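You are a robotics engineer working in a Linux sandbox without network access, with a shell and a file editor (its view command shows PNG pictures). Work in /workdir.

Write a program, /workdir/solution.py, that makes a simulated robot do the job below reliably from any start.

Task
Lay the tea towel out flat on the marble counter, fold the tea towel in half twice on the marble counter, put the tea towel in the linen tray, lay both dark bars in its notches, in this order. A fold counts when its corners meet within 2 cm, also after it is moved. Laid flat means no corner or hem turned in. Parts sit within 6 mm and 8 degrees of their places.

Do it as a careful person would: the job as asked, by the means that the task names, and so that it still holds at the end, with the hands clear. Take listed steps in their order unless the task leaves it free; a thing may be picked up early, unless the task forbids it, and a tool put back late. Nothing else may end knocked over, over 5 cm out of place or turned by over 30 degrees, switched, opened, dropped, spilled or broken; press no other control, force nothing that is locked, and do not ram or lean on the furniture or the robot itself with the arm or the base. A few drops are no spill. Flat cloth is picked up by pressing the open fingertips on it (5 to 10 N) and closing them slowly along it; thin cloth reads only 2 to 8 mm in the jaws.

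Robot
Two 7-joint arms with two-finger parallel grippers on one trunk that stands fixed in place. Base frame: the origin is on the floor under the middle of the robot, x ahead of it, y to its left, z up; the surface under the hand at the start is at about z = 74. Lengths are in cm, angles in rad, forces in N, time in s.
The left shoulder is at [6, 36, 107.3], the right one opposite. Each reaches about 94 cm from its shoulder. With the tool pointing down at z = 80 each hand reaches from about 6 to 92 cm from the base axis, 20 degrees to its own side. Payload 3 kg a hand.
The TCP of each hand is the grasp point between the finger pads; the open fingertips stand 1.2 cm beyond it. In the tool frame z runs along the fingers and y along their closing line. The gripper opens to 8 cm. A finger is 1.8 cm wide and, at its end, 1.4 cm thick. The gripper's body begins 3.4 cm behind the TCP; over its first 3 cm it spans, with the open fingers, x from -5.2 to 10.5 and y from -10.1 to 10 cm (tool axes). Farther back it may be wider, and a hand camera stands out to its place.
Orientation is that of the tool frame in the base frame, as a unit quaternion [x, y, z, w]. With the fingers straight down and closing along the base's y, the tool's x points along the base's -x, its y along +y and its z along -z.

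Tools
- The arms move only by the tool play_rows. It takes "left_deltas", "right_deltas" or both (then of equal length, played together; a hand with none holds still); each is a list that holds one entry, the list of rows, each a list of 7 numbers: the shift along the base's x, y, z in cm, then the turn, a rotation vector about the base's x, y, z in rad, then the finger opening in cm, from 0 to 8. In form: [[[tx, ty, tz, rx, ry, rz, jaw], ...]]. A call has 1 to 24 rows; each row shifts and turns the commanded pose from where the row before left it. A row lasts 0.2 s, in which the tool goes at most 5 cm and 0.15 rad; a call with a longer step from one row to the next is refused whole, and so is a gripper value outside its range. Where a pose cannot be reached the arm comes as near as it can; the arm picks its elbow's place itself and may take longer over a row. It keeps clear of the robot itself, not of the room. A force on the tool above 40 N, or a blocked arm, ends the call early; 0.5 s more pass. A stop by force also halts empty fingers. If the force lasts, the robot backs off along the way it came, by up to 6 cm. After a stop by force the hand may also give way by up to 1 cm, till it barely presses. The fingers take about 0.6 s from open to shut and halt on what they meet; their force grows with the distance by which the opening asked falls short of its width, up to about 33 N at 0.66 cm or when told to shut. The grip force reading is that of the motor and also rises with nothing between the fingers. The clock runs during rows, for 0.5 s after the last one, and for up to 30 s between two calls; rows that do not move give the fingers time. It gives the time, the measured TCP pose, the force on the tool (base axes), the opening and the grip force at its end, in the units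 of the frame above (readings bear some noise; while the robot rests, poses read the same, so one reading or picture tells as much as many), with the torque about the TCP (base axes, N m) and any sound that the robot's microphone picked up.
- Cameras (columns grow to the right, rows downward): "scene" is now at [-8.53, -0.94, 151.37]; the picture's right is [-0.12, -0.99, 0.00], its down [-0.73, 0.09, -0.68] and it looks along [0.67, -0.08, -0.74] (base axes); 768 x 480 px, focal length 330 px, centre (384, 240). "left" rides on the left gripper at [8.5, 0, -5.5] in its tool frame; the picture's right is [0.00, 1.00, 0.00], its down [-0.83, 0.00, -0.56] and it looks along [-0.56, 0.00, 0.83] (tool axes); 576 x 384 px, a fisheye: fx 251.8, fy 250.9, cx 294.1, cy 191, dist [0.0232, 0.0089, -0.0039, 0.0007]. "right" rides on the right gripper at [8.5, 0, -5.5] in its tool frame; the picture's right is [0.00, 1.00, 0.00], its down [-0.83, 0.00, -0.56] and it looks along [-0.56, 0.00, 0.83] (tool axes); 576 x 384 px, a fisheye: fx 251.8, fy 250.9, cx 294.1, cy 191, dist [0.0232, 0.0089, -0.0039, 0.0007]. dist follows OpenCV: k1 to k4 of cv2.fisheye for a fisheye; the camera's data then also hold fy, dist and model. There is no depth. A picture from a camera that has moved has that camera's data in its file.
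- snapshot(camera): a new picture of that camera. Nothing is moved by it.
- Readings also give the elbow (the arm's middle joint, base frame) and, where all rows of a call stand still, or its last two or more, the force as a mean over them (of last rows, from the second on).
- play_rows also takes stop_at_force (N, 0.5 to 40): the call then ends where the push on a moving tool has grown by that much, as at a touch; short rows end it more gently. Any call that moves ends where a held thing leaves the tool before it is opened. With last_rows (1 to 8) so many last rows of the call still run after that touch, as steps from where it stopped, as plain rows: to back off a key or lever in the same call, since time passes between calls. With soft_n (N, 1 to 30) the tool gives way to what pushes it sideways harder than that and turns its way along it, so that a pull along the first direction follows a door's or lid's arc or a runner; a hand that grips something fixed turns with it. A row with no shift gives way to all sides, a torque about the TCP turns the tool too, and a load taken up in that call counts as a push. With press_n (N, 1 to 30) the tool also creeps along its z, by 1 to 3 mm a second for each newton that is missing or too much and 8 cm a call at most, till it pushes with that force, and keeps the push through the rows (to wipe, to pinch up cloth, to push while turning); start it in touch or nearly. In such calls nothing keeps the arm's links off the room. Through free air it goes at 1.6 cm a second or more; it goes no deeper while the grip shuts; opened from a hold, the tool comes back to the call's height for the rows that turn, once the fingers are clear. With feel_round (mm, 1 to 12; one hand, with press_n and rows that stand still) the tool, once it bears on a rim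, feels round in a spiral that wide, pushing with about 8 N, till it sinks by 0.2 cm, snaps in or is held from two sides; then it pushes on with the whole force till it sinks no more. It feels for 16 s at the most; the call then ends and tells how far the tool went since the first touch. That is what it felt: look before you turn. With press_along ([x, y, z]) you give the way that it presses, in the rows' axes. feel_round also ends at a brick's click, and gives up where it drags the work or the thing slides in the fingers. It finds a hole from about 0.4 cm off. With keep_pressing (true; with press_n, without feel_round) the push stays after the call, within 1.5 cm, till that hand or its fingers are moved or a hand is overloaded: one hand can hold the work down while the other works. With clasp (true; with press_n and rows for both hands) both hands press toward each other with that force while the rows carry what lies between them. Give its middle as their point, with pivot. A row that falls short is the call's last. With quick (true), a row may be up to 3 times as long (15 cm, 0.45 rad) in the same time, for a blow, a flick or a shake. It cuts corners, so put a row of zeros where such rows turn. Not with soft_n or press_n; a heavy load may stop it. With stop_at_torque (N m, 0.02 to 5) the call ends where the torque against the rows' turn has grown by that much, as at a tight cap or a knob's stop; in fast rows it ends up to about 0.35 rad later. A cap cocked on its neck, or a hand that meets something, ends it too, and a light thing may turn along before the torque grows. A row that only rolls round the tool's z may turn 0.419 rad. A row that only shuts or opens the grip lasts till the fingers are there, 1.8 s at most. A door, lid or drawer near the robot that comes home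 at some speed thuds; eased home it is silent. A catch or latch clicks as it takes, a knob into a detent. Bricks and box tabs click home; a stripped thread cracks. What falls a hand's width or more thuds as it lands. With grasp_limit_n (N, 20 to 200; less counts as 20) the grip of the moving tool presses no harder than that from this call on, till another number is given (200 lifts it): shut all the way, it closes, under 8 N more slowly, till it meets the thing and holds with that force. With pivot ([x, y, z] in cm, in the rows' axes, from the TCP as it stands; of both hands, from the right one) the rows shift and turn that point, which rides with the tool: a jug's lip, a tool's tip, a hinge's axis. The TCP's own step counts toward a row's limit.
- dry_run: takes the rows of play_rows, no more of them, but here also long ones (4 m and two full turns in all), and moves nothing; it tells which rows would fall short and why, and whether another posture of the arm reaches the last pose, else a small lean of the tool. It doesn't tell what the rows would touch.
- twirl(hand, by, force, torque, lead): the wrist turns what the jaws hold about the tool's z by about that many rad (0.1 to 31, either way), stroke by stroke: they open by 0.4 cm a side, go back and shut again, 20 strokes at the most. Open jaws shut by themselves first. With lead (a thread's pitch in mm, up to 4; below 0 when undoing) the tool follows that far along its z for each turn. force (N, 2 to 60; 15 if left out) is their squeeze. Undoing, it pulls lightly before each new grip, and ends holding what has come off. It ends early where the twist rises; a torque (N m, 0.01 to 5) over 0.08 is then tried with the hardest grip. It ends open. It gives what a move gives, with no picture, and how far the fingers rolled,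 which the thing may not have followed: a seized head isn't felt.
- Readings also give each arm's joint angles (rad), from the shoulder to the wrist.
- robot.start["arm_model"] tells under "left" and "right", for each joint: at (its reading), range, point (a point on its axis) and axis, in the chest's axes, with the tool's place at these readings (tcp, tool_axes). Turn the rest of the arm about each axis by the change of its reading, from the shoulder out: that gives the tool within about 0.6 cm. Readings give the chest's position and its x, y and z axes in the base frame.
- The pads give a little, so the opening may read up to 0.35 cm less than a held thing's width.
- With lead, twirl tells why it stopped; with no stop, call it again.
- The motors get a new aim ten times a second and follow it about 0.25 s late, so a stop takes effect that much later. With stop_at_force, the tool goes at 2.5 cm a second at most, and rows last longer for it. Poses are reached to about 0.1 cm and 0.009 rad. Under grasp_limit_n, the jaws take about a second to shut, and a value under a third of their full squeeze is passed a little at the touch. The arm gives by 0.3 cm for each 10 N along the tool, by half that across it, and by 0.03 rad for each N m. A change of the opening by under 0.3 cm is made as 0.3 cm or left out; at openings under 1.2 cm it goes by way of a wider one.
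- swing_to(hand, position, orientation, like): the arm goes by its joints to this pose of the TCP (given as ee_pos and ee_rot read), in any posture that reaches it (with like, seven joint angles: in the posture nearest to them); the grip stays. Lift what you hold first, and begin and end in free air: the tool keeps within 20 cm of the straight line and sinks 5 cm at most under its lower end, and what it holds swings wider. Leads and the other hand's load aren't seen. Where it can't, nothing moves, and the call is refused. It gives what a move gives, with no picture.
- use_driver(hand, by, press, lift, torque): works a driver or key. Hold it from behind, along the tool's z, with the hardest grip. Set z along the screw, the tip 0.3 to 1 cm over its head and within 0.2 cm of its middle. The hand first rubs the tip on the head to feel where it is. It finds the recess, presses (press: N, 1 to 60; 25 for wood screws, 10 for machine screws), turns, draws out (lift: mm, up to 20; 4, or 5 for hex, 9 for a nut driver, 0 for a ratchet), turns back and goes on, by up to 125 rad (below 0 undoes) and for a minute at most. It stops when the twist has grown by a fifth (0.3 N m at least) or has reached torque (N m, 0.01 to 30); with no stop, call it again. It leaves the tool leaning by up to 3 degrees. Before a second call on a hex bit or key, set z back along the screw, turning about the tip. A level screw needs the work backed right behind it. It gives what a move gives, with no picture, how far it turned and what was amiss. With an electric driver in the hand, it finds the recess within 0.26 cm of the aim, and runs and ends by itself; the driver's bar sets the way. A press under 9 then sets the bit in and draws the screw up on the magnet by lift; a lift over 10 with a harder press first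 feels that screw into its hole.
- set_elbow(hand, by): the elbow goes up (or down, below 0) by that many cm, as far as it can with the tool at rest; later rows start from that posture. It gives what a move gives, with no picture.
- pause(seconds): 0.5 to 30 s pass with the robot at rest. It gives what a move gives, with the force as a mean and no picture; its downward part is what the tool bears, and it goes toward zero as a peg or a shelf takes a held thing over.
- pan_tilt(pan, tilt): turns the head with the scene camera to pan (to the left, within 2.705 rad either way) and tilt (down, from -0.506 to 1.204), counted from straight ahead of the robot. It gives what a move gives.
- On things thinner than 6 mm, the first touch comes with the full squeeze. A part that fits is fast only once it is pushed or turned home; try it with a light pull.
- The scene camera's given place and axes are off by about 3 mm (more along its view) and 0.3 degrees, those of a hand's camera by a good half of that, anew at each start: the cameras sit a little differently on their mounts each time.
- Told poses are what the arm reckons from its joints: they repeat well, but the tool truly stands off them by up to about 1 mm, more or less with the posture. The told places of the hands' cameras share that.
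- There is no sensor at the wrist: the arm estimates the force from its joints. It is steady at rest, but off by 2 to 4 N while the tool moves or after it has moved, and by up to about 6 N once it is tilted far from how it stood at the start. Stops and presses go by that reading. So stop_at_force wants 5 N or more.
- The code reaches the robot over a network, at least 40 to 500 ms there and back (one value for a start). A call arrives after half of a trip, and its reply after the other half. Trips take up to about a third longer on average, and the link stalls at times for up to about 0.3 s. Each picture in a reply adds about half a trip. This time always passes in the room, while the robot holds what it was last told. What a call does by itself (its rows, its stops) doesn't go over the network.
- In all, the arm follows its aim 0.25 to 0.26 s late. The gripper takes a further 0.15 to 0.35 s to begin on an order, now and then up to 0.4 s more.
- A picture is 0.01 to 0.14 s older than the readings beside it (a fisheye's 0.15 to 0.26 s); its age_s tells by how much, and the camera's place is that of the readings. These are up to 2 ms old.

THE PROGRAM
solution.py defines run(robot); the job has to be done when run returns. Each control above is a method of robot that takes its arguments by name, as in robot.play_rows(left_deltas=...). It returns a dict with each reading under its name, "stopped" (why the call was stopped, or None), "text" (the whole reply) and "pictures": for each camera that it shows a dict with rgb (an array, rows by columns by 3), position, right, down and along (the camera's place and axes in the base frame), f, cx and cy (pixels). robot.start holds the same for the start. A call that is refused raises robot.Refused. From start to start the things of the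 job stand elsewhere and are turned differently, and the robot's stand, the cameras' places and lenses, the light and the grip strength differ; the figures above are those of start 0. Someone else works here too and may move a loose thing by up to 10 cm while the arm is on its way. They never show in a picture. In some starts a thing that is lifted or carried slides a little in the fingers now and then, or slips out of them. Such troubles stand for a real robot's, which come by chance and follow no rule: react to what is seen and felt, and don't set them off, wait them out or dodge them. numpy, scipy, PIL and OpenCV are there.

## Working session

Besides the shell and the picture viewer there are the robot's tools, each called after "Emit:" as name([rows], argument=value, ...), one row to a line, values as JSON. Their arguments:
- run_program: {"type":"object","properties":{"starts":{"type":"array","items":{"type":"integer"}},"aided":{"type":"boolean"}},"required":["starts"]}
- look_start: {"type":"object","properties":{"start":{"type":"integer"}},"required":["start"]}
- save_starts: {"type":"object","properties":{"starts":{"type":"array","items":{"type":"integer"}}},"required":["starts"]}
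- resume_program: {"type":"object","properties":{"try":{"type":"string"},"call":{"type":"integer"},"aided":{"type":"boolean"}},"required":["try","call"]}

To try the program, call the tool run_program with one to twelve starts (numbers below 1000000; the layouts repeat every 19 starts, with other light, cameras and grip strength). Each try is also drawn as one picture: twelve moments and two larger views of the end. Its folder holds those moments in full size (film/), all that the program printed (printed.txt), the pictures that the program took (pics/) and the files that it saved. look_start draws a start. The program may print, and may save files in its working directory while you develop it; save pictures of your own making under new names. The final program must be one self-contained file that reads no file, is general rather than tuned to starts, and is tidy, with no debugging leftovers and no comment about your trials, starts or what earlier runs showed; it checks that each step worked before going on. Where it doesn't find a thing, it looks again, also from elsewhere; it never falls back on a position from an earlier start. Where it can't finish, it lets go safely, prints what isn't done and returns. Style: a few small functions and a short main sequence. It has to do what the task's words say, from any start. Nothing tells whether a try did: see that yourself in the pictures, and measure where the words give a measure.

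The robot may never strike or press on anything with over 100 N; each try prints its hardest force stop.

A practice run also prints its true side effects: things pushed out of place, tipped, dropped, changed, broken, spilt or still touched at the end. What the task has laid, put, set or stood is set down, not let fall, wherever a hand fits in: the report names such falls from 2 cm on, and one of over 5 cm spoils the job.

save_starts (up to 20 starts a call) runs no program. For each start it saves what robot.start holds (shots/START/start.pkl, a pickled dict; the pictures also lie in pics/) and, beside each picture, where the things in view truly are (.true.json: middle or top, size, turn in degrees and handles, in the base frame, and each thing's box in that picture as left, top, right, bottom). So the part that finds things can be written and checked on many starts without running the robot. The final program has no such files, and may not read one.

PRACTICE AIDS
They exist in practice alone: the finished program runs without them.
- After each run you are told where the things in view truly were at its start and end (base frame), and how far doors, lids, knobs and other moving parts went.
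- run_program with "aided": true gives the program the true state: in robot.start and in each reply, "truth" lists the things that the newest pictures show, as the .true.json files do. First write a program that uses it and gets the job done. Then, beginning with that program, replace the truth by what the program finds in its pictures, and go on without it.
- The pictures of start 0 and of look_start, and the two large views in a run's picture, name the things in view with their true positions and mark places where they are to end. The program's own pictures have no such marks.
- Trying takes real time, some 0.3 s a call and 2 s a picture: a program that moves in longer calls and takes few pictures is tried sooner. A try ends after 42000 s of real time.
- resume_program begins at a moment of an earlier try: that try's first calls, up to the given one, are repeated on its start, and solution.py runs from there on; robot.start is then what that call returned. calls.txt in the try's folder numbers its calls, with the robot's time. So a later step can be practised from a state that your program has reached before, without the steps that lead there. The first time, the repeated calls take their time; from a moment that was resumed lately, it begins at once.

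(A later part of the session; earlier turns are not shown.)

```bash
cd /workdir && cat src/p4_towel.py
```

```text
# ---------------------------------------------------------------- finding the way about

Site = namedtuple("Site", "front left back lane")


def first_sight(arms):
    for tilt in (0.85, 0.7, 1.0, 0.85):
        counter = find_counter(arms.look("scene"))
        if counter:
            return counter
        arms.robot.pan_tilt(pan=0, tilt=tilt)
    raise Trouble("the marble counter does not show")


def look_with_both(arms, x, y, z):
    arms.move(left=[pose((x, y + 22), z, 0)], right=[pose((x, y - 22), z, 0)])
    arms.rest(0.5)
    return [arms.look(hand) for hand in HANDS]


def survey(arms):
    """The marble's edges, how far back it is free, and the y of the middle of the towel's place."""
    rough = first_sight(arms)
    fronts = [seen.front for seen in map(find_counter, look_with_both(arms, rough.front + 11, rough.left - 50, 107))
              if seen and abs(seen.front - rough.front - 1.5) < 2.5]
    counter = Counter(max(fronts, default=rough.front + 1.5) + 0.25, rough.left)
    card = find_card(look_with_both(arms, counter.front + 23, counter.left - 46, 116), counter)
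    lane = np.clip(counter.left - 34, 8, 21)
    back = min([counter.front + 45] + [x for x, y in card if y > lane - 24])
    return Site(*counter, max(back, counter.front + 30), lane)


def parked(site, hand):
    return pose((site.front + 10, site.lane + {"left": 26, "right": -44}[hand]), 104, 0)


def see_cloth(arms, site, hand, z=TOP + 0.1):
    cloth = Cloth(arms.look(hand), site, z)
    if cloth.mask.sum() < 60 * cloth.res ** 2:
        raise Trouble("the towel does not show")
    return cloth


def view(arms, site, hand, at, height, z=TOP + 0.1):
    """The towel at the level z, as one hand's camera sees it from over a place."""
    arms.jaw[hand] = 1.5
    arms.move(**{hand: [pose((max(at[0], NEAREST), at[1]), height, 0)]})
    return see_cloth(arms, site, hand, z)


def overview(arms, site):
    """The towel as seen from over its place, or else from over the tray."""
    arms.move(right=[parked(site, "right")])
    with suppress(Trouble):
        cloth = view(arms, site, "left", (site.front + 12, site.lane + 2), 107)
        if cloth.points(cloth.mask)[:, 1].mean() > site.lane - 28:
            return cloth
    arms.move(left=[parked(site, "left")])
    return view(arms, site, "right", (site.front + 12, site.lane - 44), 107)


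def abreast(y, span, *points):
    """Paths for both hands, facing each other, through points (x, z) or (x, z, tilt of the fingers toward the robot)."""
    return {hand: [pose((x, y + side * span / 2), z, -90 * side, side * sum(tilt)) for x, z, *tilt in points]
            for hand, side in zip(HANDS, (1, -1))}


def put_down(arms, site):
    """Lower what cloth the hands hold on to the counter, and take them clear."""
    laden = {hand: arms.aloft(hand, 88) for hand in HANDS
             if arms.holds(hand) and (arms.at(hand)[2] > 82 or arms.at(hand)[0] < site.front)}
    idle = [hand for hand in HANDS if hand not in laden]
    if idle:
        with suppress(Trouble):
            arms.release(4, *idle)
            arms.move(**{hand: [parked(site, hand)] for hand in idle})
    if laden:
        shift = site.lane - np.mean([start[1] for start in laden.values()])
        with suppress(Trouble):
            arms.move(step=3, **{hand: [start] + [pose((site.front + 14, start[1] + shift), z, start[3]) for z in (start[2], 81)]
                                 for hand, start in laden.items()})
        with suppress(Trouble):
            arms.release(4, *laden)


# ---------------------------------------------------------------- spreading the towel

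def long_edge(corner):
    """The point of the long hem that is pinched to hold a corner."""
    across = left_of(corner.long)
    return Edge(corner.at + INSET * corner.long, corner.long, across * np.sign(across @ corner.short))


def handed(corner, hand):
    """The corner with that hem taken as its long one which the hand would hold at the front of the flat towel."""
    if (left_of(corner.long) @ corner.short > 0) == (hand == "left"):
        return corner
    return corner._replace(long=corner.short, short=corner.long)


def can_pinch(site, hand, corner):
    spot = over(hand, long_edge(handed(corner, hand)), TOUCH)
    return (np.linalg.norm(spot[:2] - SHOULDER[hand][:2]) < 80 and abs(spot[3] - MID_YAW[hand]) < 155
            and site.front - 1.5 < spot[0] < site.back - 9)


def draw_in(arms, site, hand, corner):
    """Slide a corner inward if it lies so near the counter's edge that a finger would miss the top."""
    edge = long_edge(corner)
    lack = site.front + 0.3 - (edge.at - 2 * edge.inward)[0]
    if lack < 0:
        return corner
    x, y = corner.at + 5 * unit(corner.long + corner.short)
    at, slide = np.array([max(x, site.front + 2), y]), (lack + 1.5) * way(0)
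    arms.stroke(PUSH, 0, **{hand: (pose(at, TOUCH, 0), pose(at + slide, TOUCH, 0))})
    return corner._replace(at=corner.at + slide)


def pinch_corners(arms, site, **corners):
    """Hover over the corners and pinch them if they lie open in a close picture; tell whether they did."""
    corners = {hand: draw_in(arms, site, hand, handed(corner, hand)) for hand, corner in corners.items()}
    arms.jaw.update(dict.fromkeys(corners, 6))
    arms.move(**{hand: [over(hand, long_edge(corner), z) for z in (max(arms.at(hand)[2] - 8, 88), 87)]
                 for hand, corner in corners.items()})
    edges = {}
    for hand, corner in corners.items():
        again = [handed(c, hand) for c in find_corners(Cloth(arms.look(hand), site), CLEAR)]
        again = [c for c in again if np.linalg.norm(c.at - corner.at) < 3 and c.long @ corner.long > 0.8]
        if not again:
            return False
        edges[hand] = long_edge(again[0])
    arms.pinch(4.8, **edges)
    return True


def pinch_tip(arms, hand, cloth, outward):
    """Pinch the part of the towel that stands out farthest in a direction."""
    along = way(MID_YAW[hand] + (heading(outward) - MID_YAW[hand]) % 180 - 90)
    edge = Edge(tip_of(cloth, outward)[0], along, -outward)
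    arms.move(**{hand: [over(hand, edge, max(arms.at(hand)[2] - 8, 92))]})
    arms.pinch(5.4, **{hand: edge})


def pinch_flap(arms, site, cloth):
    """Pinch one of the narrowest tips of the towel's outline with the left hand."""
    tips = [(outward, *tip_of(cloth, outward)) for outward in map(way, range(0, 360, 15))]
    tips = [(area * np.random.uniform(1, 1.5), outward) for outward, (x, y), area in tips
            if site.front + 1 - 2 * outward[0] < x < site.back - 9 and site.lane - 24 < y < site.left - 3]
    if not tips:
        return fetch_towel(arms, site, cloth)
    pinch_tip(arms, "left", cloth, min(tips, key=lambda tip: tip[0])[1])


def fetch_towel(arms, site, cloth):
    """Pinch a towel that has strayed from its place anywhere, to bring it back."""
    points = cloth.points(~cloth.grown(~cloth.mask, 3) & (cloth.x > site.front + 1))
    if not len(points):
        raise Trouble("the towel is out of reach")
    at = points[np.argmin(np.linalg.norm(points - points.mean(0) - np.random.normal(0, 2, 2), axis=1))]
    hand = "left" if at[1] > site.lane - 20 else "right"
    arms.move(**{other: [pose((max(at[0], NEAREST), at[1]), 100, 0) if other == hand else parked(site, other)] for other in HANDS})
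    arms.pinch(6, **{hand: Edge(at, way(0), np.zeros(2))})
    arms.rise(hand, z=122)
    raise Trouble("the towel has to come back to its place")


def trail(arms, site, path):
    """Hang the towel from the left hand and draw it along the counter, so that its lowest corner trails behind.

    The path holds points (y, z), with y counted from where it ends. The towel hangs free at the second one.
    """
    x, end = site.front + 13, min(site.left - 4, site.lane + 28)
    spots = [pose((x, end + y), z, -90) for y, z in path]
    arms.move(left=[pose((x, arms.at("left")[1]), 104, arms.here("left")[3]), *spots[:2]], right=[parked(site, "right")] * 3)
    arms.rest(1)
    arms.move(step=3, left=spots[2:])


def pinch_tail(arms, site):
    """Trail the towel, lower down if it hangs short, and pinch its end with the right hand."""
    for path in (((-39, 138), (-54, 136), (-50, 132), (-21, 122), (0, 101)),
                 ((-25, 118), (-40, 114), (-37, 107), (-18, 94), (0, 80))):
        trail(arms, site, path)
        head = arms.at("left")[1]
        cloth = view(arms, site, "right", (site.front + 11, head - 42), 102)
        if head - tip_of(cloth, way(-90))[0][1] > 22:
            return pinch_tip(arms, "right", cloth, way(-90))
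    raise Trouble("the towel does not trail")


def lay_diagonal(arms, site):
    """Stretch the towel, held by opposite corners, and lay it as a triangle whose free corners point at the robot."""
    y, span = min(site.lane + 29, site.left - 5) - 25, np.clip(np.linalg.norm(arms.at("left") - arms.at("right")), 27.5, 46)
    near, far = max(site.front - 3, NEAREST - 2), min(site.front + 30, site.back - 7)
    arms.rise("right", z=82)
    arms.move(**abreast(y, span, (site.front + 10, 108), (near, 106)))
    arms.feel(8, **abreast(y, 51, (near, 106)))
    span = arms.at("left")[1] - arms.at("right")[1] - 2
    arms.move(step=2.5, **abreast(y, span, (near, 100), (near + 7, 96), (far, 84)))
    arms.release(4, "right")


def pinch_mate(arms, site):
    """Pinch the triangle's free corner that shares a long hem with the one in the left hand, if it lies on top."""
    held = arms.at("left")[:2]
    cloth = view(arms, site, "right", (site.front + 9, held[1] - 36), 101)
    for corner in (handed(c, "right") for c in find_corners(cloth, CLEAR)):
        hem = held - corner.at
        if (SHORT + 0.5 < np.linalg.norm(hem) < LONG + 1 and hem[0] > 7 and unit(hem) @ corner.long > 0.8
                and can_pinch(site, "right", corner) and lies_on_top(cloth, corner)):
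            return pinch_corners(arms, site, right=corner)
    return False


def lay_flat(arms, site):
    """Hang the towel by its long hem and lay it down toward the robot."""
    arms.rise(*HANDS, z=84)
    arms.move(**abreast(site.lane, 35, (site.front + 14, 115)))
    arms.feel(10, **abreast(site.lane, SPAN, (site.front + 14, 115)))
    span = arms.at("left")[1] - arms.at("right")[1]
    if span < 38:
        raise Trouble("the hands hold no long hem")
    x = np.clip(site.back + 2.5, site.front + 37.5, site.front + 42)
    arms.move(step=3, **abreast(site.lane, span, (x, 113, -10), (x, 110.5, -10)))
    arms.rest(1.5)
    arms.move(step=3.5, **abreast(site.lane, span, (x - 8, 105.5, -10), (x - 33.5, 79.8),
                                  (min(x - 33.5, front_line(site) + 4), 79.8)))
    arms.release(5, *HANDS)


def front_line(site):
    """The x at which the spread towel's near hem belongs: behind the counter's edge if there is room for that."""
    return np.clip(site.back - SHORT - 0.5, site.front - 2.5, site.front + 1.5)


def slide_sheet(arms, site, points, x):
    """Press on the spread towel at two points and slide them till they lie abreast at x."""
    goals = np.c_[[x, x], site.lane + np.array([0.5, -0.5]) * np.linalg.norm(points[0] - points[1])]
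    arms.stroke(PUSH, 8, **{hand: (pose(at, TOUCH, 0), pose(goal, TOUCH, 0)) for hand, at, goal in zip(HANDS, points, goals)})


def smooth(arms, site, sheet):
    """Slide the towel till its near hem hangs over the counter's edge and falls open, and draw it back."""
    slide_sheet(arms, site, sheet.at([14, -14], [-8.5] * 2), site.front + 2)
    depth = min(30, site.back - 5 - front_line(site))
    slide_sheet(arms, site, np.array([(site.front - 7 + depth, site.lane + y) for y in (14, -14)]), front_line(site) + depth)


def square_up(arms, site, sheet):
    """Slide the spread towel on to its place."""
    depth = 9 if sheet_corners(sheet)[:2, 0].mean() > front_line(site) + 2 else min(28, site.back - 6 - front_line(site))
    slide_sheet(arms, site, sheet.at([14, -14], [depth - SHORT / 2] * 2), front_line(site) + depth + 0.5)


def spread_by_hem(arms, site, cloth, sheet):
    """Lay a nearly flat towel down anew by its two near corners, if they lie open."""
    corners = find_corners(cloth, CLEAR + 0.03)
    hem = {hand: c for hand, at in zip(HANDS, sheet_corners(sheet)) for c in corners
           if np.linalg.norm(c.at - at) < 2 and can_pinch(site, hand, c)}
    if len(hem) < 2 or not pinch_corners(arms, site, **hem):
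        return False
    lay_flat(arms, site)
    return True


def spread_by_corner(arms, site, cloth):
    """From one corner, get the one opposite, then the other end of its long hem, and lay the towel down.

    Where a corner does not show, the towel is left stretched out, which brings others to light.
    """
    corners = [c for c in find_corners(cloth, CLEAR + 0.02) if can_pinch(site, "left", c) and c.at[1] > site.lane - 20]
    corners.sort(key=lambda c: c.misfit + 0.02 * (handed(c, "left") is not c) + 0.002 * (c.at[0] - c.at[1]))
    arms.move(right=[arms.aloft("right", 95), parked(site, "right")])
    by_corner = any(pinch_corners(arms, site, left=corner) for corner in corners[:3])
    if not by_corner:
        pinch_flap(arms, site, overview(arms, site))
    pinch_tail(arms, site)
    lay_diagonal(arms, site)
    if by_corner and pinch_mate(arms, site):
        lay_flat(arms, site)
    else:
        arms.release(4, "left")


def in_place(site, sheet):
    near = sheet_corners(sheet)[:2]
    behind = near[:, 0] - front_line(site)
    return -1.8 < behind.min() and behind.max() < 7 and np.ptp(behind) < 5 and abs(near[:, 1].mean() - site.lane) < 6


def spread(arms, site):
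    """Lay the towel out flat, and give how it lies."""
    remedies = 0
    for done in arms.attempts(ROUNDS):
        cloth, sheet = overview(arms, site), None
        with suppress(Trouble):
            sheet = fit_sheet(cloth, site)
        try:
            if not sheet or sheet.misfit > 0.11 or remedies > 3:
                remedies = 0
                spread_by_corner(arms, site, cloth)
            elif unevenness(sheet) > 1 + min(0.08 * done, 0.5):
                remedies += 1
                if remedies % 2 or not spread_by_hem(arms, site, cloth, sheet):
                    smooth(arms, site, sheet)
            elif not in_place(site, sheet):
                square_up(arms, site, sheet)
            else:
                return sheet
        except Trouble as trouble:
            print("Spreading the towel again:", trouble)
            put_down(arms, site)
    raise Trouble("the towel is not laid flat")
```

```bash
cd /workdir && cat src/p1_see.py
```

```text
# ---------------------------------------------------------------- seeing

def project(pic, points):
    """Pixel columns and rows of base-frame points."""
    d = points - np.asarray(pic["position"])
    x, y, z = d @ pic["right"], d @ pic["down"], d @ pic["along"]
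    r = np.maximum(np.hypot(x, y), 1e-9)
    t = np.arctan2(r, z)
    if "dist" in pic:
        t = t * (1 + sum(k * t ** (2 * i + 2) for i, k in enumerate(pic["dist"])))
    else:
        t = np.tan(np.minimum(t, 1.5))
    return pic["cx"] + pic["f"] * t * x / r, pic["cy"] + pic.get("fy", pic["f"]) * t * y / r


def marble_white(rgb):
    """The log colour of the marble: the brightest large part of a picture."""
    rgb = cv2.blur(rgb.astype("f"), (5, 5))[:260].reshape(-1, 3)
    rgb = rgb[rgb.max(1) < 250]
    least = rgb.min(1)
    return np.log(np.median(rgb[least > np.percentile(least, 88)], 0) + 2)


def balanced(pic, white):
    """The picture with its log colours against the marble's."""
    return {**pic, "log": (np.log(cv2.GaussianBlur(pic["rgb"].astype("f"), (0, 0), 0.6) + 2) - white).astype("f")}


def colours(pic, points):
    """Brightness, redness and yellowness at a grid of points, and which of them are in view."""
    u, v = project(pic, points)
    r, g, b = np.moveaxis(cv2.remap(pic["log"], u.astype("f"), v.astype("f"), cv2.INTER_LINEAR), -1, 0)
    rows, cols = pic["log"].shape[:2]
    seen = (u > 1) & (u < cols - 2) & (v > 1) & (v < rows - 2)
    if "dist" in pic:
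        seen &= (np.hypot(u - pic["cx"], v - pic["cy"]) < 280) & (v < 325)
    return g, r - g, g - b, seen


class Plan:
    """A picture laid out on a level plane, with rows along x and columns along y."""

    def __init__(self, pic, low, high, z=TOP + 0.1, res=5):
        self.low, self.res = np.array(low, float), res
        self.x, self.y = np.meshgrid(*[np.arange(a, b, 1 / res) for a, b in zip(low, high)], indexing="ij")
        points = np.stack([self.x, self.y, np.full_like(self.x, z)], -1)
        self.light, self.red, self.yellow, self.seen = colours(pic, points)

    def at(self, image, points):
        return ndimage.map_coordinates(image, ((points - self.low) * self.res).T, order=1, mode="nearest")

    def points(self, mask):
        return np.stack([self.x[mask], self.y[mask]], -1)

    def grown(self, mask, width):
        n = int(width * self.res) | 1
        return cv2.dilate(mask.astype("u1"), cv2.getStructuringElement(cv2.MORPH_ELLIPSE, (n, n))) > 0

    def opened(self, mask, width):
        return self.grown(~self.grown(~mask, width), width)

    def closed(self, mask, width):
        return ~self.opened(~mask, width)


def largest(mask):
    labels, count = ndimage.label(mask)
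    return labels == 1 + np.argmax(np.bincount(labels.ravel(), minlength=2)[1:]) if count else mask


class Cloth(Plan):
    """A plan of the towel: tone runs from 0 (no cloth) to 1 (red check), mask is its outline."""

    def __init__(self, pic, counter, z=TOP + 0.1):
        super().__init__(pic, (counter.front - 10, counter.left - 110), (counter.front + 50, counter.left + 6), z)
        beside = (self.x < counter.front + 0.3) | (self.y > counter.left - 0.3)
        checks = self.opened((self.red > 0.55) & (self.yellow < 0.25) & self.seen & ~beside, 0.5)
        near = self.grown(largest(self.grown(checks, 5)), 4.5)
        tint = self.red + 0.8 * self.yellow
        marble = (self.seen & ~near & ~beside & (np.abs(tint) < 0.15) & (self.light > -1.2)).astype("f")
        spread = lambda image: cv2.GaussianBlur(image, (0, 0), 4 * self.res)
        tint = tint - spread(tint * marble) / (spread(marble) + 1e-4)
        self.tone = (np.log1p(np.clip(tint, 0, 1) / 0.1) / np.log1p(10)).astype("f")
        dull = self.light + self.red < np.where(beside, -0.5, -1.0)
        other = ((self.yellow > np.where(beside, 0.14, 0.2)) | dull) & (self.red < 0.7)
        self.tone[~self.seen | ~near | self.opened(other, 0.3)] = 0
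        body = self.opened((self.tone > 0.36) & (self.red > self.yellow) & ~beside, 0.5)
        self.mask = ndimage.binary_fill_holes(largest(self.opened(self.closed(body, 2.4), 1.0)))


def check_pattern(p, q, reds, firsts=(1.32, 1.615)):
    """The tone at p along the long hem and q along the short hem from a corner.

    reds tells for both hems whether the first stripe across them is a red one.
    """
    a, b = [0.5 + (0.5 - red) * np.tanh(2.7 * np.sin(np.pi * (np.maximum(s, 0.5) - first) / STRIPE))
            for s, red, first in zip((p, q), reds, firsts)]
    inside = (1 + np.tanh(p / 0.2)) * (1 + np.tanh(q / 0.2)) / 4
    return inside * np.minimum(0.22 + 0.3 * (a + b) + 0.4 * a * b, 1)


def corner_weight(p, q):
    """How much each spot round a corner counts: most of all the bare marble next to it."""
    edge = np.minimum(p, q)
    weight = (edge > -2) * (np.maximum(p, q) < 5.2) * np.exp(-(p * p + q * q) / 25) * np.where(edge < -0.3, 2, 1)
    return weight / weight.sum()


Corner = namedtuple("Corner", "at long short misfit")


def fit_corner(cloth, at, long, short, reds):
    """Refine a corner's place and the directions of its hems against the check pattern."""
    p, q = np.mgrid[-1.9:5.2:0.25, -1.9:5.2:0.25].reshape(2, -1)
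    model, weight = check_pattern(p, q, reds), corner_weight(p, q)
    spots = lambda s: s[:2] + np.outer(p, s[2:4]) + np.outer(q, s[4:])

    def residual(s):
        error = cloth.at(cloth.tone, spots(s)) - model
        stretch = [np.hypot(*s[2:4]) - 1, np.hypot(*s[4:]) - 1, 0.15 * s[2:4] @ s[4:]]
        return np.r_[np.sqrt(weight) * (error - np.clip(weight @ error, -0.1, 0.1)), 0.3 * np.array(stretch)]

    s = least_squares(residual, np.r_[at, long, short], x_scale=[1, 1, .2, .2, .2, .2], max_nfev=25).x
    unseen = weight @ (1 - cloth.at(cloth.seen.astype("f"), spots(s)))
    return Corner(s[:2], unit(s[2:4]), unit(s[4:]), np.linalg.norm(residual(s)) + 0.3 * unseen)


def find_corners(cloth, limit):
    """The towel's corners that lie open on the marble, the clearest first."""
    offsets = np.moveaxis(np.mgrid[-7:7.01:2 / cloth.res, -7:7.01:2 / cloth.res], 0, -1)
    small = cv2.GaussianBlur(cloth.tone, (0, 0), 1)[::2, ::2]
    blur = lambda image, kernel: cv2.filter2D(image, -1, kernel.astype("f"), borderType=cv2.BORDER_CONSTANT)
    hems = [np.array([way(a), way(a + span)]) for a in range(0, 360, 10) for span in (78, 98)]
    fits = []
    for reds in product((0, 1), repeat=2):
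        errors = []
        for hem in hems:
            p, q = np.moveaxis(offsets @ np.linalg.inv(hem), -1, 0)
            model, weight = check_pattern(p, q, reds, (1.47, 1.47)), corner_weight(p, q)
            errors.append(blur(small ** 2, weight) - 2 * blur(small, weight * model) + (weight * model ** 2).sum())
        error, best = np.min(errors, 0), np.argmin(errors, 0)
        dips = np.argwhere((error == ndimage.minimum_filter(error, 5)) & (error < 0.035))
        for dip in sorted(dips, key=lambda d: error[tuple(d)])[:4]:
            at, (u, v) = cloth.low + dip * 2 / cloth.res, hems[best[tuple(dip)]]
            fits += [fit_corner(cloth, at, u, v, reds), fit_corner(cloth, at, v, u, reds[::-1])]
    corners = []
    for fit in sorted(fits, key=lambda c: c.misfit):
        if fit.misfit < limit and all(np.linalg.norm(fit.at - c.at) > 4 for c in corners):
            corners.append(fit)
    return corners


def lies_on_top(cloth, corner):
    """Whether the checks run on unbroken along a corner's long hem, as they do where no other layer covers it."""
    def follow(reds):
        shape, misfits = np.r_[corner.at, corner.long, corner.short, np.zeros(4)], []
        for reach in range(6, 19, 3):
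            p, q = np.mgrid[0.3:reach:0.3, 0.3:5:0.3].reshape(2, -1)
            model, basis = check_pattern(p, q, reds), np.c_[p ** 0, p, q, p * p / 100, p * q / 100]

            def residual(s):
                error = cloth.at(cloth.tone, basis @ s.reshape(5, 2)) - model
                stretch = np.array([np.hypot(*s[2:4]), np.hypot(*s[4:6])]) - 1
                return np.r_[(error - error.mean()) / np.sqrt(p.size), 0.3 * stretch, 0.02 * s[6:]]

            shape = least_squares(residual, shape, x_scale=[1, 1, .1, .1, .2, .2, 1, 1, 1, 1], max_nfev=15).x
            misfits.append(np.linalg.norm(residual(shape)))
        return misfits

    return min(map(follow, product((0, 1), repeat=2)))[-1] < 0.115


def tip_of(cloth, outward):
    """The point of the towel that stands out farthest in a direction, and the area of its last 5 cm."""
    points = cloth.points(cloth.opened(cloth.mask, 2))
    depth = (points @ outward).max() - points @ outward
    band = points[np.abs(depth - 2) < 1]
    aside = np.abs((band - points[depth.argmin()]) @ left_of(outward))
    return band[aside < aside.min() + 6].mean(0) + 2 * outward, (depth < 5).sum() / cloth.res ** 2


def outline(cloth):
    """The towel's corners, from straight lines along its four sides."""
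    body = cloth.closed(cloth.mask, 6)
    rim = cloth.points(body & cloth.grown(~body, 0.6))
    box, lines = cv2.boxPoints(cv2.minAreaRect(rim.astype("f"))), []
    for a, b in zip(box, np.roll(box, -1, 0)):
        along, across = ((rim - (a + b) / 2) @ v for v in (unit(b - a), left_of(unit(b - a))))
        side = rim[(np.abs(along) < np.linalg.norm(b - a) / 2 - 2) & (np.abs(across) < 3.5)]
        if len(side) < 20:
            raise Trouble("the towel is out of shape")
        u, v, x, y = cv2.fitLine(side.astype("f"), cv2.DIST_L1, 0, 0.01, 0.001).ravel()
        lines.append([-v, u, v * x - u * y])
    meets = np.cross(lines, np.roll(lines, 1, 0)).astype(float)
    return meets[:, :2] / meets[:, 2:]


def in_order(quad, ahead):
    """A quadrangle's near left, near right, far right and far left corner, as seen looking along ahead."""
    ways = np.array([way(heading(ahead) + turn) for turn in (135, -135, -45, 45)])
    return quad[np.argmax(ways @ np.array([unit(corner - quad.mean(0)) for corner in quad]).T, 1)]


def sides(quad):
    return np.linalg.norm(quad - np.roll(quad, -1, 0), axis=1)


def check_size(quad, length, width, slack):
    if (np.abs(sides(quad) - [length, width] * 2).reshape(2, 2) > slack).any():
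        raise Trouble("the towel is out of shape")
    return quad


Sheet = namedtuple("Sheet", "at misfit flaw")


def whole_pattern(p, q, reds):
    """The tone at p along the towel's length and q along its width from its middle."""
    a, b = [0.5 + (0.5 - red) * np.tanh(2.7 * np.sin(np.pi * s / STRIPE)) for s, red in zip((p, q), reds)]
    inside = (1 + np.tanh((LONG / 2 - np.abs(p)) / 0.2)) * (1 + np.tanh((SHORT / 2 - np.abs(q)) / 0.2)) / 4
    return inside * np.minimum(0.22 + 0.3 * (a + b) + 0.4 * a * b, 1)


def fit_checks(cloth, guess, p, q, front=0.0, back=np.inf):
    """Bend a grid of the towel's check pattern on to the cloth that lies between two values of x.

    The guess holds the place of the towel's middle and the ways of p and q.
    The result gives the places of the pattern's points, and the mean and the worst misfit.
    """
    terms = lambda p, q: np.polynomial.legendre.legvander2d(np.divide(p, LONG / 2), np.divide(q, SHORT / 2), (6, 5))
    basis, orders = terms(p, q).reshape(p.size, -1), np.add.outer(range(7), range(6)).ravel()

    def refine(shape, model, order, blur):
        tone = cv2.GaussianBlur(cloth.tone, (0, 0), blur * cloth.res)
        slopes, stiffness = np.gradient(tone, 1 / cloth.res), np.tile(np.where(orders > order, 1e6, 1 + orders ** 2 / 4), 2)
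        for _ in range(12):
            spots = basis @ shape
            on_top = spots[:, 0] > front
            error = (ndimage.gaussian_filter(model, blur / 0.4).ravel() - cloth.at(tone, spots)) * on_top
            slope = np.hstack([basis * (cloth.at(s, spots) * on_top)[:, None] for s in slopes])
            shape = shape + np.linalg.solve(slope.T @ slope + np.diag(stiffness), slope.T @ error).reshape(2, -1).T
        return error.std(), shape, model, (error * (spots[:, 0] < back)).reshape(p.shape)

    start = np.linalg.lstsq(basis, np.c_[np.ones(p.size), p.ravel(), q.ravel()] @ guess, rcond=None)[0]
    fit = min((refine(start, whole_pattern(p, q, reds), 2, 0.5) for reds in product((0, 1), repeat=2)), key=lambda f: f[0])
    for order, blur in ((4, 0.5), (11, 0.2)):
        fit = refine(fit[1], fit[2], order, blur)
    misfit, shape, _, error = fit
    return Sheet(lambda p, q: (terms(p, q) @ shape).squeeze(), misfit, np.sqrt(ndimage.gaussian_filter(error ** 2, 1.5).max()))


def fit_sheet(cloth, site):
    """The pattern of the spread towel, with p to the left and q to the back; a far hem with no room may be uneven."""
    near_left, near_right, far_right, far_left = check_size(in_order(outline(cloth), way(0)), LONG, SHORT, 7)
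    back, room = unit(far_left + far_right - near_left - near_right), site.back - site.front - SHORT + 1.5
    guess = [(far_left + far_right - SHORT * back) / 2, (far_left - far_right) / LONG, back]
    return fit_checks(cloth, guess, *np.mgrid[-23.2:23.3:0.4, -18.2:18.3:0.4], site.front + 0.6, site.back + 2 * room)


def lengthwise(quad):
    """The way from a quadrangle's near side to its far one."""
    return unit(quad[2:].sum(0) - quad[:2].sum(0))


def fit_pack(cloth, quad):
    """The pattern of the twice folded towel's top layer, with p and q toward its near right corner."""
    ways = -np.array([lengthwise(quad), left_of(lengthwise(quad))])
    return fit_checks(cloth, [quad.mean(0) - (LONG / 4, SHORT / 4) @ ways, *ways], *np.mgrid[2:21.7:0.4, 2:16.5:0.4])


def sheet_corners(sheet, inset=0.0):
    """The near left, near right, far right and far left corner, or the points so far inside of both hems."""
    return sheet.at(np.array([1, -1, -1, 1]) * (LONG / 2 - inset), np.array([-1, -1, 1, 1]) * (SHORT / 2 - inset))


def unevenness(sheet):
    """The worst sign of a crease, a turned-in corner or a turned-in hem: below 1 on a towel that lies flat."""
    quad = sheet_corners(sheet)
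    tips = 6 * np.sqrt(2) - np.linalg.norm(quad - sheet_corners(sheet, 6), axis=1)
    return max(sheet.flaw / 0.26, tips.max() / 0.85, np.max([LONG, SHORT] * 2 - sides(quad)) / 1.0)
```

```bash
cd /workdir && cat src/p6_bars.py dev/f6.py dev/spy.py dev/build.sh; ls dev runs | tail -150 | tr '\n' ' '
```

```text
# ---------------------------------------------------------------- the bars

def over_bar(bar, z):
    return pose(bar.at, z, bar.angle)


def take_bar(arms, bar, bottom):
    """Look at a bar again from close by, grip it by its middle and lift it; give where it lay."""
    arms.jaw["right"] = 3.1
    if bottom == TOP:
        arms.move(right=[pose(bar.at + 4 * way(bar.angle - 90), 88, bar.angle - 90)])
        bar = fit_box(arms.look("right"), bar_box(bottom), bar)
        if not bar:
            raise Trouble("the bar is no longer where it was")
    spot = over_bar(bar, bottom + GRIP_HEIGHT)
    arms.move(right=[raised(spot, 86), raised(spot, max(79.5, spot[2] + 3))])
    if arms.feel(10, right=[spot]) and arms.at("right")[2] > spot[2] + 0.6:
        raise Trouble("something is in the fingers' way")
    arms.grip(0, "right")
    if abs(arms.opening("right") - BAR[1]) > 0.4:
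        raise Trouble("the grip missed the bar")
    arms.move(step=2.5, right=[raised(spot, spot[2] + 6)])
    return bar


def seat_bar(arms, line):
    """Lower the held bar into a pair of notches, feeling for them where it comes down on the rim."""
    seated, clear = NOTCH_FLOOR + GRIP_HEIGHT, RIM + GRIP_HEIGHT + 1.2
    wiggle = [[*way(line.angle + 90) * 0.15 * x, 0, 0, 0, 0.02 * turn, 0]
              for x, turn in ((1, 0), (-2, 0), (1, 0), (0, 1), (0, -1), (0, -1), (0, 1))]
    for miss in (0, 0.35, -0.35, 0.7, -0.7, 0):
        spot = over_bar(line._replace(at=line.at + miss * way(line.angle - 90)), clear)
        height = max(clear, arms.at("right")[2])
        arms.move(step=3, right=[arms.here("right", height), raised(spot, height), spot])
        if not arms.feel(6, right=[raised(spot, seated - 0.8)]):
            break
        if arms.at("right")[2] > seated + 0.35:
            arms.press(5, right=wiggle)
        if arms.at("right")[2] < seated + 0.35:
            return
    raise Trouble("the bar does not find the notches")


def move_bar(arms, bar, bottom, line):
    """Bring a bar into a pair of notches, or else set it back down."""
    try:
        bar = take_bar(arms, bar, bottom)
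        seat_bar(arms, line)
    except Trouble as trouble:
        print("Laying a bar again:", trouble)
        if arms.holds("right"):
            with suppress(Trouble):
                arms.move(step=3, right=[arms.here("right", 82), over_bar(bar, 82)])
                arms.feel(6, right=[over_bar(bar, bottom + GRIP_HEIGHT - 0.5)])
    arms.release(3.1, "right")


def fetch_bar(arms, site, pic, tray, line):
    """Bring a bar that lies in no notch toward the given ones: one that fell into the tray, or the nearest loose one."""
    filled = [notches for notches in notch_lines(tray) if bar_lies_in(pic, notches)]
    for bar in find_boxes(pic, site, bar_box(NOTCH_FLOOR)):
        if outside(bar.at, tray, TRAY) < 0 and all(np.linalg.norm(bar.at - notches.at) > 3 for notches in filled):
            return move_bar(arms, bar, NOTCH_FLOOR - 0.3, line)
    loose = [bar for bar in find_boxes(pic, site, bar_box(TOP)) if outside(bar.at, tray, TRAY) > 0
             and all(abs((bar.at - notches.at) @ way(tray.angle)) > 5 for notches in filled)]
    if not loose:
        raise Trouble("a bar does not show")
    bar, *others = sorted(loose, key=lambda bar: bar.at[0])
    if outside(bar.at, tray, TRAY) < 3.9 or any(outside(bar.at, other, BAR) < 3 for other in others):
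        return arms.stroke(5, 0, right=[pose(bar.at + (0, y), TOUCH + BAR[1], bar.angle) for y in (0, 19)])
    return move_bar(arms, bar, TOP, line)


def sits_well(arms, line):
    """Look at a bar in its notches from close by, and shift it if it is off their middle."""
    arms.move(right=[pose(line.at + 3 * way(line.angle - 90), 90, line.angle - 90)])
    shift = bar_shift(arms.look("right"), line)
    if abs(shift) > 1.3:
        shift *= 0.65  # one end has sunk into the tray, which makes the shift look larger
    if abs(shift) > 0.45:
        move_bar(arms, line._replace(at=line.at + shift * way(line.angle)), NOTCH_FLOOR, line)
    return abs(shift) <= 0.45


def lay_bars(arms, site):
    """Lay a bar in each pair of notches, looking after each one."""
    for done in range(ROUNDS):
        tray, pic = see_tray(arms, site, done)
        empty = [line for line in notch_lines(tray) if not bar_lies_in(pic, line)]
        try:
            if empty:
                fetch_bar(arms, site, pic, tray, empty[0])
            elif all(sits_well(arms, line) for line in notch_lines(tray)):
                return
        except Trouble as trouble:
            print("Looking at the bars again:", trouble)
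    raise Trouble("the bars are not both in their notches")


def run(robot):
    arms = Arms(robot)
    try:
        site = survey(arms)
        stow_towel(arms, site)
        lay_bars(arms, site)
        print("The towel lies folded in the tray, under both bars.")
    except Trouble as trouble:
        print("Not done:", trouble)
        with suppress(Trouble):
            arms.release(4, *HANDS)
TRIES, ROUNDS = 1, 7
def trial(robot):
    arms = Arms(robot)
    site = survey(arms)
    try: stow_towel(arms, site)
    except Trouble as trouble: print("Not done:", trouble)


# ---- dev wrapper
import builtins, os, sys, traceback, json
START = int(os.getcwd().split("start")[-1]) if "start" in os.getcwd() else 0
def log(*a):
    with open("log.txt", "a") as f: builtins.print(*a, file=f)
def print(*a):
    log("**", *a)
R = lambda v, n=1: str(np.round(np.asarray(v, float), n).tolist()).replace(", ", ",")
class Spy:
    def __init__(s, robot): s.r = robot; s.start = robot.start; s.Refused = robot.Refused; s.n = 0; s.seen = {}; s.truth = robot.start.get("truth")
    def __getattr__(s, name):
        def f(**k):
            r = getattr(s.r, name)(**k); s.n += 1
            who = ">".join(fr.name for fr in traceback.extract_stack()[:-1] if fr.filename == f.__code__.co_filename and fr.name not in ("run", "_run", "play", "trial", "stow_towel", "g", "pinch_corners", "<listcomp>", "<dictcomp>", "<module>"))
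            line = f"{s.n} [{r.get('t', 0):.0f}] {who}"
            if name == "snapshot": line += " " + k["camera"]
            else:
                for h in HANDS:
                    if h + "_deltas" in k: line += f" {h[0].upper()}{R(r[h + '_ee_pos'])} F{np.round(r[h + '_force']).astype(int).tolist()} o{r[h + '_opening']}".replace(", ", ",")
                if r.get("stopped"): line += " STOP " + r["stopped"][:70]
            s.truth = r.get("truth") or s.truth
            new = {}
            for t in r.get("truth") or []:
                if t["name"] == "tea towel": new["T"] = f"{t['own_corners']} {t['lies_open']} {t['top_z']}".replace(", ", ",")
                if t["name"] == "linen tray" and "centre" in t: new["Y"] = R(t["centre"] + [t["yaw"]])
                if t["name"] == "dark bar": new["B"] = (new.get("B", "") + " " + R(t["centre"] + [t["yaw"], t["tilt"]])).strip()
            for key, v in new.items():
                if v != s.seen.get(key): line += f"\n      {key} " + v
                s.seen[key] = v
            log(line)
            return r
        return f
_find = find_corners
def find_corners(cloth, limit=0.2):
    cs = _find(cloth, 0.14)
    log("   corners", [(np.round(c.at, 1).tolist(), round(heading(c.long)), round(heading(c.short)), round(float(c.misfit), 3)) for c in cs[:6]])
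    return [c for c in cs if c.misfit < limit]
def spied(name, show, only=lambda caller: True):
    inner = globals()[name]
    def g(*a, **k):
        r = inner(*a, **k)
        if only(sys._getframe(1).f_code.co_name): log("   " + name, show(r, *a))
        return r
    globals()[name] = g
P = lambda p: p and R(np.r_[p.at, p.angle], 2)
spied("in_order", lambda q, *a: f"{R(q)} sides {R(sides(q))}")
spied("find_boxes", lambda r, pic, c, box: f"{box.size} {box.bottom} " + " ".join(map(P, r)))
spied("fit_box", lambda r, *a: P(r), lambda caller: caller != "find_boxes")
spied("bar_shift", lambda r, *a: r and round(r, 2))
spied("lies_on_top", lambda r, *a: r)
spied("survey", lambda r, *a: R(r))
spied("fit_sheet", lambda r, *a: f"U {unevenness(r):.2f} std {r.misfit:.3f} flaw {r.flaw:.2f} tips {R(8.49 - np.linalg.norm(sheet_corners(r) - sheet_corners(r, 6), axis=1))} sides {R(sides(sheet_corners(r)))} quad {R(sheet_corners(r))}")
_run = globals().get("run")
def run(robot):
    try: (globals().get("trial") or _run)(Spy(robot))
    except Exception:
        log("** " + traceback.format_exc()[-400:].replace("\n", " "))
spied("fit_pack", lambda r, *a: f"std {r.misfit:.3f} flaw {r.flaw:.2f}")
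#!/bin/bash
# build.sh [experiment]  -> solution.py ; "final" leaves the wrapper out
cd /workdir
if [ "$1" = final ]; then cat src/p*.py > solution.py; else cat src/p*.py dev/spy.py ${1:+dev/$1.py} > solution.py; fi
python -m py_compile solution.py && wc -l solution.py
016_start2 016_start3 016_start5 016_start7 016_start9 017_start10 018_start10 019_start10 020_start10 021_start10 022_start10 023_start10 024_start10 025_start10 026_start10 027_start10 028_start10 029_start10 030_start10 031_start10 032_start10 033_start10 034_start10 035_start10 036_start10 037_start10 038_start10 039_start10 040_start10 041_start10 042_start0 042_start1 042_start10 042_start11 042_start13 042_start14 042_start15 042_start2 042_start4 042_start6 042_start7 042_start9 043_start100 043_start101 043_start102 043_start103 043_start105 043_start106 044_start100 044_start101 044_start102 044_start104 044_start105 044_start106 045_start11 045_start13 045_start16 045_start2 045_start29 045_start43 046_start19 046_start20 046_start22 046_start25 046_start27 046_start28 046_start31 046_start33 047_start38 047_start39 047_start41 047_start42 047_start45 047_start47 047_start48 047_start51 047_start52 047_start53 047_start55 047_start56 048_start28 048_start47 048_start9 049_start28 049_start47 049_start9 050_start57 050_start58 050_start59 050_start60 050_start61 050_start62 050_start63 050_start65 050_start67 050_start68 050_start70 050_start72 051_start7 052_start64 052_start66 052_start69 052_start71 052_start73 052_start74 052_start75 052_start76 052_start77 052_start78 052_start79 052_start80 053_start81 053_start82 053_start83 053_start84 053_start86 053_start87 053_start88 053_start89 053_start90 053_start91 053_start92 053_start93 054_start107 054_start108 054_start109 054_start110 054_start111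 054_start112 054_start113 054_start114 054_start115 054_start116 054_start117 054_start119 055_start15 055_start3 055_start7 056_start120 056_start121 056_start122 056_start123 056_start124 056_start125 056_start126 056_start127 056_start128 056_start129 056_start130 056_start134 
```

```bash
cd /workdir && cat dev/story.py; python dev/story.py 056 110 2>&1 | cut -c1-260 | head -120
```

```text
import sys,re,glob,numpy as np
# one line a try: the sequence of steps with outcomes
def errs(T,k):
    d=lambda a,b: np.linalg.norm(T[a]-T[b])
    if k==1: return f'{d(0,3):.1f},{d(1,2):.1f}'
    return f'{max(d(a,b) for a in range(4) for b in range(a)):.1f}'
sel=sys.argv[3:] 
for d in sorted(glob.glob(f'runs/{int(sys.argv[1]):03d}_start*'),key=lambda s:int(s.split('start')[1])):
    if sel and d.split('start')[1] not in sel: continue
    L=open(d+'/log.txt').read().split('\n'); T=None; out=[]; last=''; pend=None
    for i,l in enumerate(L):
        if l.startswith('      T'): T=np.array(eval(l.split()[1])); op=l.split()[2]
        elif l.startswith('**'):
            m=re.sub(r'np\.float64|array','',l[3:]); out.append('{'+(m[-70:] if 'Error' in m or 'Trouble' in m else re.sub('^[^:]*: (the )?','',m)[:int(sys.argv[2]) if len(sys.argv)>2 else 30])+'}')
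        elif l.startswith('   fit_sheet'): out.append(f"U{l.split()[2]}@{n}({op})")
        elif l.startswith('   lies_on_top False'): out.append('under')
        elif l.startswith('   variant'): out.append('v'+l.split()[1])
        elif l.startswith('   bar_shift'): out.append('shift'+l.split()[1])
        elif l.startswith('   in_order') and 'overview' not in last:
            k=1 if 'fold_once' in last or 'fold_again>slide' in last else 2
            out.append(f"{'strip' if k==1 else 'tray' if 'stowed' in last else 'pack'}{n}={errs(T,k)}")
        elif l[:1].isdigit():
            n,t,who=l.split()[:3]
            if re.search(r'pinch>grip$',who):
                s=''
                for h,p,o in re.findall(r' ([LR])(\[[^]]*\]) F\S+ o([\d.]+)',l):
                    p=np.array(eval(p)); k=np.linalg.norm(T-p,axis=1).argmin(); s+=f'{h}c{k}({np.linalg.norm((T[k]-p)[:2]):.0f},{o})' if 'fold' not in who else f'{h}{o}'
                out.append(f"{n}{'tail' if 'tail' in who else ''}:{s}")
            for w,c in (('trail','~'),('lay_diagonal','△'),('lay_flat','LAY'),('square_up','SQUARE'),('pinch_flap','FLAP'),('fetch_towel','FETCH'),('draw_in','DRAW'),('fetch_bar>stroke','DRAG'),('smooth','SMOOTH'),('fold_once','F1'),('fold_again','F2'),('put_in_tray','STOW'),('take_bar','BAR')):
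                if w in who and w not in last: out.append(c)
            if 'STOP' in l and 'feel' not in who: out.append(f"!{n}:{l.split('STOP')[1].split(':')[-1][:22]}")
            last=who
    print(d[9:].replace('start','s'),t,' '.join(out))
s120 [217] 19:Lc0(1,0.0) 23:Lc0(1,0.2) ~ 33tail:Rc2(1,0.71) △ 47:Rc1(2,0.24) LAY U0.79@58(0.99) F1 63:L0.37R0.2 strip72=1.7,1.1 F2 strip80=2.1,1.2 !83: the force on the tool 89:L0.48 !90: the force on the tool {stopped in row 2 (right hand): the force on the t
s121 [186] 19:Lc0(1,0.23) ~ 29tail:Rc2(2,0.57) △ 43:Rc1(1,0.34) LAY U0.55@54(0.99) F1 59:L0.23R0.23 strip68=1.0,2.0 F2 strip76=1.0,1.9 {grip missed a layer} {towel is not folded and in the tray, and no bar is laid}
s122 [377] 19:Lc0(2,0.67) ~ 29tail:Rc2(3,0.7) △ 43:Rc1(1,0.33) LAY U5.15@54(0.92) SMOOTH U1.72@67(0.95) 74:Lc0(2,0.0)Rc1(0,0.55) 78:Lc0(1,0.37) LAY U0.53@89(0.99) F1 94:L0.33R0.41 strip103=0.8,1.6 F2 strip111=0.8,1.8 120:L0.44 pack130=4.8 STOW pack138=4.2 {rig
s123 [359] DRAW 24:Lc0(2,0.29) !24: the force on the tool ~ 34tail:Rc2(1,0.22) △ 54:Lc3(0,0.47) ~ 64tail:Rc1(2,0.54) △ 78:Rc2(1,0.5) LAY U1.44@89(0.94) SMOOTH U0.47@102(0.97) F1 107:L0.22R0.58 strip116=0.9,0.4 F2 strip124=1.8,0.5 133:L0.9 pack143=10.5 STOW pac
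s124 [277] 19:Lc0(2,0.48) ~ 29tail:Rc2(2,0.26) △ 43:Rc1(2,0.26) LAY U0.65@54(0.97) F1 59:L0.45R0.61 strip68=0.9,0.7 F2 strip76=1.0,0.6 85:L0.61 pack95=6.5 STOW pack103=6.2 {grip missed a layer} {towel is not folded and in the tray, and no bar is laid}
s125 [248] 19:Lc0(1,0.22) ~ 29tail:Rc2(3,0.22) △ 43:Rc1(2,0.25) LAY U0.87@54(0.98) F1 59:L0.34R0.44 strip68=2.2,1.5 F2 strip76=2.4,1.4 85:L0.88 pack95=8.5 STOW pack103=8.8 {grip missed a layer} {towel is not folded and in the tray, and no bar is laid}
s126 [0] 19:Lc0(1,0.48) ~ 29tail:Rc2(2,0.82) △ 43:Rc1(2,0.24) LAY U0.97@54(0.98) F1 59:L0.31R0.44 strip68=1.3,0.6 F2 strip76=1.5,0.5 85:L0.82 pack95=3.7 STOW pack103=3.8 tray120=3.4
s127 [280] 19:Lc0(2,0.43) ~ 29tail:Rc2(2,0.59) △ 43:Rc1(2,0.3) LAY U0.69@56(0.98) F1 61:L0.23R0.49 strip70=1.0,0.7 F2 strip78=1.1,0.6 87:L0.63 pack97=6.4 STOW pack105=5.6 {grip missed a layer} {towel is not folded and in the tray, and no bar is laid}
s128 [241] DRAW 24:Lc0(2,0.44) ~ 34tail:Rc2(3,0.41) △ 48:Rc1(2,0.48) LAY U0.71@59(0.98) F1 64:L0.22R0.22 strip73=1.1,1.3 F2 strip81=1.1,1.4 90:L1.0 pack100=9.9 STOW pack108=9.2 {towel is out of shape} {towel is not folded and in the tray, and no bar is laid}
s129 [502] 19:Lc0(2,0.24) ~ 29tail:Rc2(3,0.51) △ 43:Rc1(2,0.24) LAY U2.81@56(0.93) SMOOTH U5.13@69(0.89) 76:Lc0(2,0.24)Rc1(2,0.24) LAY U2.02@89(0.94) SMOOTH U4.19@102(0.89) 109:Lc0(2,0.24) ~ 119tail:Rc2(1,0.99) △ 133:Rc1(2,0.24) LAY U1.63@146(0.97) SMOOTH U0.7
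s130 [251] 19:Lc0(2,0.25) ~ 29tail:Rc2(4,0.2) △ 43:Rc1(1,0.25) LAY U0.57@54(0.98) F1 59:L0.41R0.36 strip68=1.0,0.7 F2 strip76=1.0,0.6 85:L0.61 pack95=7.2 STOW pack103=6.5 {grip missed a layer} {towel is not folded and in the tray, and no bar is laid}
s134 [320] 19:Lc0(2,0.23) ~ 29tail:Rc2(0,0.47) △ 43:Rc1(1,0.47) LAY U1.45@54(0.97) SMOOTH U0.74@67(0.99) F1 72:L0.41R0.4 strip81=0.8,1.1 F2 strip89=0.8,1.3 !97: the held thing left t 98:L0.41 pack108=7.3 STOW pack116=6.3 {grip missed a layer} {towel is not fol
```

```bash
cd /workdir && grep -n -A3 -B6 "did not get" runs/056_start122/log.txt | cut -c1-260 | tail -30; echo; grep -n "clamp" runs/056_start121/log.txt | cut -c1-200; echo; grep -n "clamp" runs/056_start120/log.txt | cut -c1-220
```

```text
228-   in_order [[41.1,13.4],[41.1,-5.7],[61.1,-6.7],[61.1,10.9]] sides [19.1,20.0,17.6,20.1]
229-139 [362] put_in_tray>see_tray>move R[51.4,-38.7,106.0] F[1,0,-1] o7.99
230-140 [0] put_in_tray>see_tray>look right
231-   find_boxes (28.0, 22.8) 74.0 [68.8,-41.93,0.3]
232-141 [367] put_in_tray>clamp>move L[50.4,39.2,104.0] F[1,-1,0] o1.52 R[36.8,2.6,82.0] F[0,0,0] o7.99
233-142 [369] put_in_tray>clamp>move R[36.8,2.6,75.8] F[1,1,1] o7.99
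234:** Starting over with the towel: the right hand did not get where it was sent
235-143 [371] put_down>release>grip L[50.4,39.2,104.0] F[1,-2,0] o4.0 R[36.8,2.6,75.8] F[1,1,1] o4.0
236-144 [373] put_down>release>rise>move L[50.4,39.2,104.0] F[0,-1,0] o4.0 R[38.0,2.6,88.0] F[0,-1,-2] o4.0
237-145 [377] put_down>move L[50.5,39.2,104.0] F[0,-1,-1] o4.0 R[50.6,-30.6,104.1] F[0,0,-1] o4.0

123:77 [171] fold_again>clamp>move L[40.2,34.1,103.9] F[-1,-1,-1] o1.56 R[28.8,8.2,82.0] F[0,-2,-1] o7.98
124:78 [173] fold_again>clamp>move R[32.1,8.1,74.7] F[0,-2,-1] o7.98
126:79 [176] fold_again>clamp R[29.5,8.1,75.5] F[0,-3,0] o1.41
128:80 [177] fold_again>clamp>grip R[29.5,8.1,75.5] F[-1,-2,0] o0.0
130:81 [178] fold_again>clamp>grip R[29.5,8.1,75.5] F[0,-3,0] o3.99
132:82 [179] fold_again>clamp>move R[28.8,8.1,82.0] F[0,-1,0] o3.99

137:81 [182] fold_again>clamp>move L[50.7,34.0,104.0] F[0,-1,0] o1.46 R[37.0,8.0,82.0] F[-1,-2,1] o7.99
138:82 [184] fold_again>clamp>move R[40.7,8.1,73.8] F[-2,-2,0] o7.99
139:83 [186] fold_again>clamp R[40.3,8.0,73.7] F[-2,-2,0] o5.44 STOP stopped in row 3 (right hand): the force on the tool passed its limit 
140:84 [187] fold_again>clamp>grip R[40.0,8.0,73.0] F[-5,2,-10] o3.64
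```

```bash
cd /workdir && ls runs/056_start122; grep -n "^ *14[0-3]" runs/056_start122/calls.txt | cut -c1-400; cat dev/tools.py | head -60
```

```text
calls.txt
film
film.png
log.txt
pics
printed.txt
solution.py
140:140 361.9 s snapshot
141:141 367.3 s play_rows
142:142 368.9 s play_rows
143:143 370.6 s play_rows
import cv2,numpy as np,json,pickle,glob,os,sys
def proj(c,P):
    d=np.asarray(P,float)-c['position']
    x,y,z=d@c['right'],d@c['down'],d@c['along']
    if 'dist' in c:
        r=np.maximum(np.hypot(x,y),1e-9);th=np.arctan2(r,z);k=c['dist']
        td=th*(1+k[0]*th**2+k[1]*th**4+k[2]*th**6+k[3]*th**8)
        return np.stack([c['cx']+c['f']*td*x/r,c['cy']+c['fy']*td*y/r],-1)
    return np.stack([c['cx']+c['f']*x/z,c['cy']+c['f']*y/z],-1)
def load(p):
    p=p[:-4] if p.endswith('.png') else p
    c=json.load(open(p+'.json'))
    for k in('position','right','down','along','dist'):
        if k in c:c[k]=np.array(c[k],float)
    c['rgb']=cv2.imread(p+'.png')[...,::-1].copy()
    return c
def top(c,x0,x1,y0,y1,s,z=74.1):
    X,Y=np.meshgrid(x1-np.arange(int((x1-x0)*s))/s,y1-np.arange(int((y1-y0)*s))/s,indexing='ij')
    uv=proj(c,np.stack([X,Y,np.full_like(X,z)],-1)).astype('f')
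    return cv2.remap(c['rgb'][...,::-1].copy(),uv[...,0],uv[...,1],cv2.INTER_CUBIC)
def truth(i,name):
    out=[]
    for c in('scene','left','right'):
        for x in json.load(open(f'/workdir/shots/{i}/pics/000_{c}.true.json'))['things']:
            x.pop('box',None)
            if x['name']==name and x not in out: out.append(x)
    return out
def grid(ims,n):
    h=max(i.shape[0] for i in ims);w=max(i.shape[1] for i in ims)
    ims=[cv2.copyMakeBorder(i,0,h-i.shape[0],0,w-i.shape[1],0) for i in ims]
    while len(ims)%n: ims.append(ims[0]*0)
    return np.vstack([np.hstack(ims[i:i+n]) for i in range(0,len(ims),n)])
def picpath(spec):
    """'14.1.8' -> picture of call 8 in run 14, start 1"""
    r,s,c=map(int,spec.split('.')); d=f'/workdir/runs/{r:03d}_start{s}'
    looks=[int(l.split()[0]) for l in open(d+'/log.txt') if '>look ' in l or ' look ' in l]
    ps=sorted((p for p in glob.glob(d+'/pics/*.png') if not os.path.basename(p).startswith('000')),key=lambda p:int(os.path.basename(p).split('_')[0]))
    return ps[len(ps)-len(looks)+looks.index(c)]
def true_corners(spec):
    r,s,c=map(int,spec.split('.')); T=None; seen=False
    for l in open(f'/workdir/runs/{r:03d}_start{s}/log.txt'):
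        if l[0].isdigit():
            if seen: break
            seen=int(l.split()[0])==c
        if l.startswith('      T'): T=np.array(eval(l.split()[1]))
    return T
def layout(i):
    t=truth(i%19,'marble counter')[0]['top']; return t[0]-29.5,t[1]
def survey_white(spec,cam):
    r,s,c=map(int,spec.split('.'))
    ds=[d for d in sorted(glob.glob(f'/workdir/runs/*_start{s}')) if int(os.path.basename(d)[:3])<=r and glob.glob(d+f'/pics/00[45]_{cam}.png')]
    return load(glob.glob(ds[-1]+f'/pics/00[45]_{cam}.png')[0])['rgb']
```

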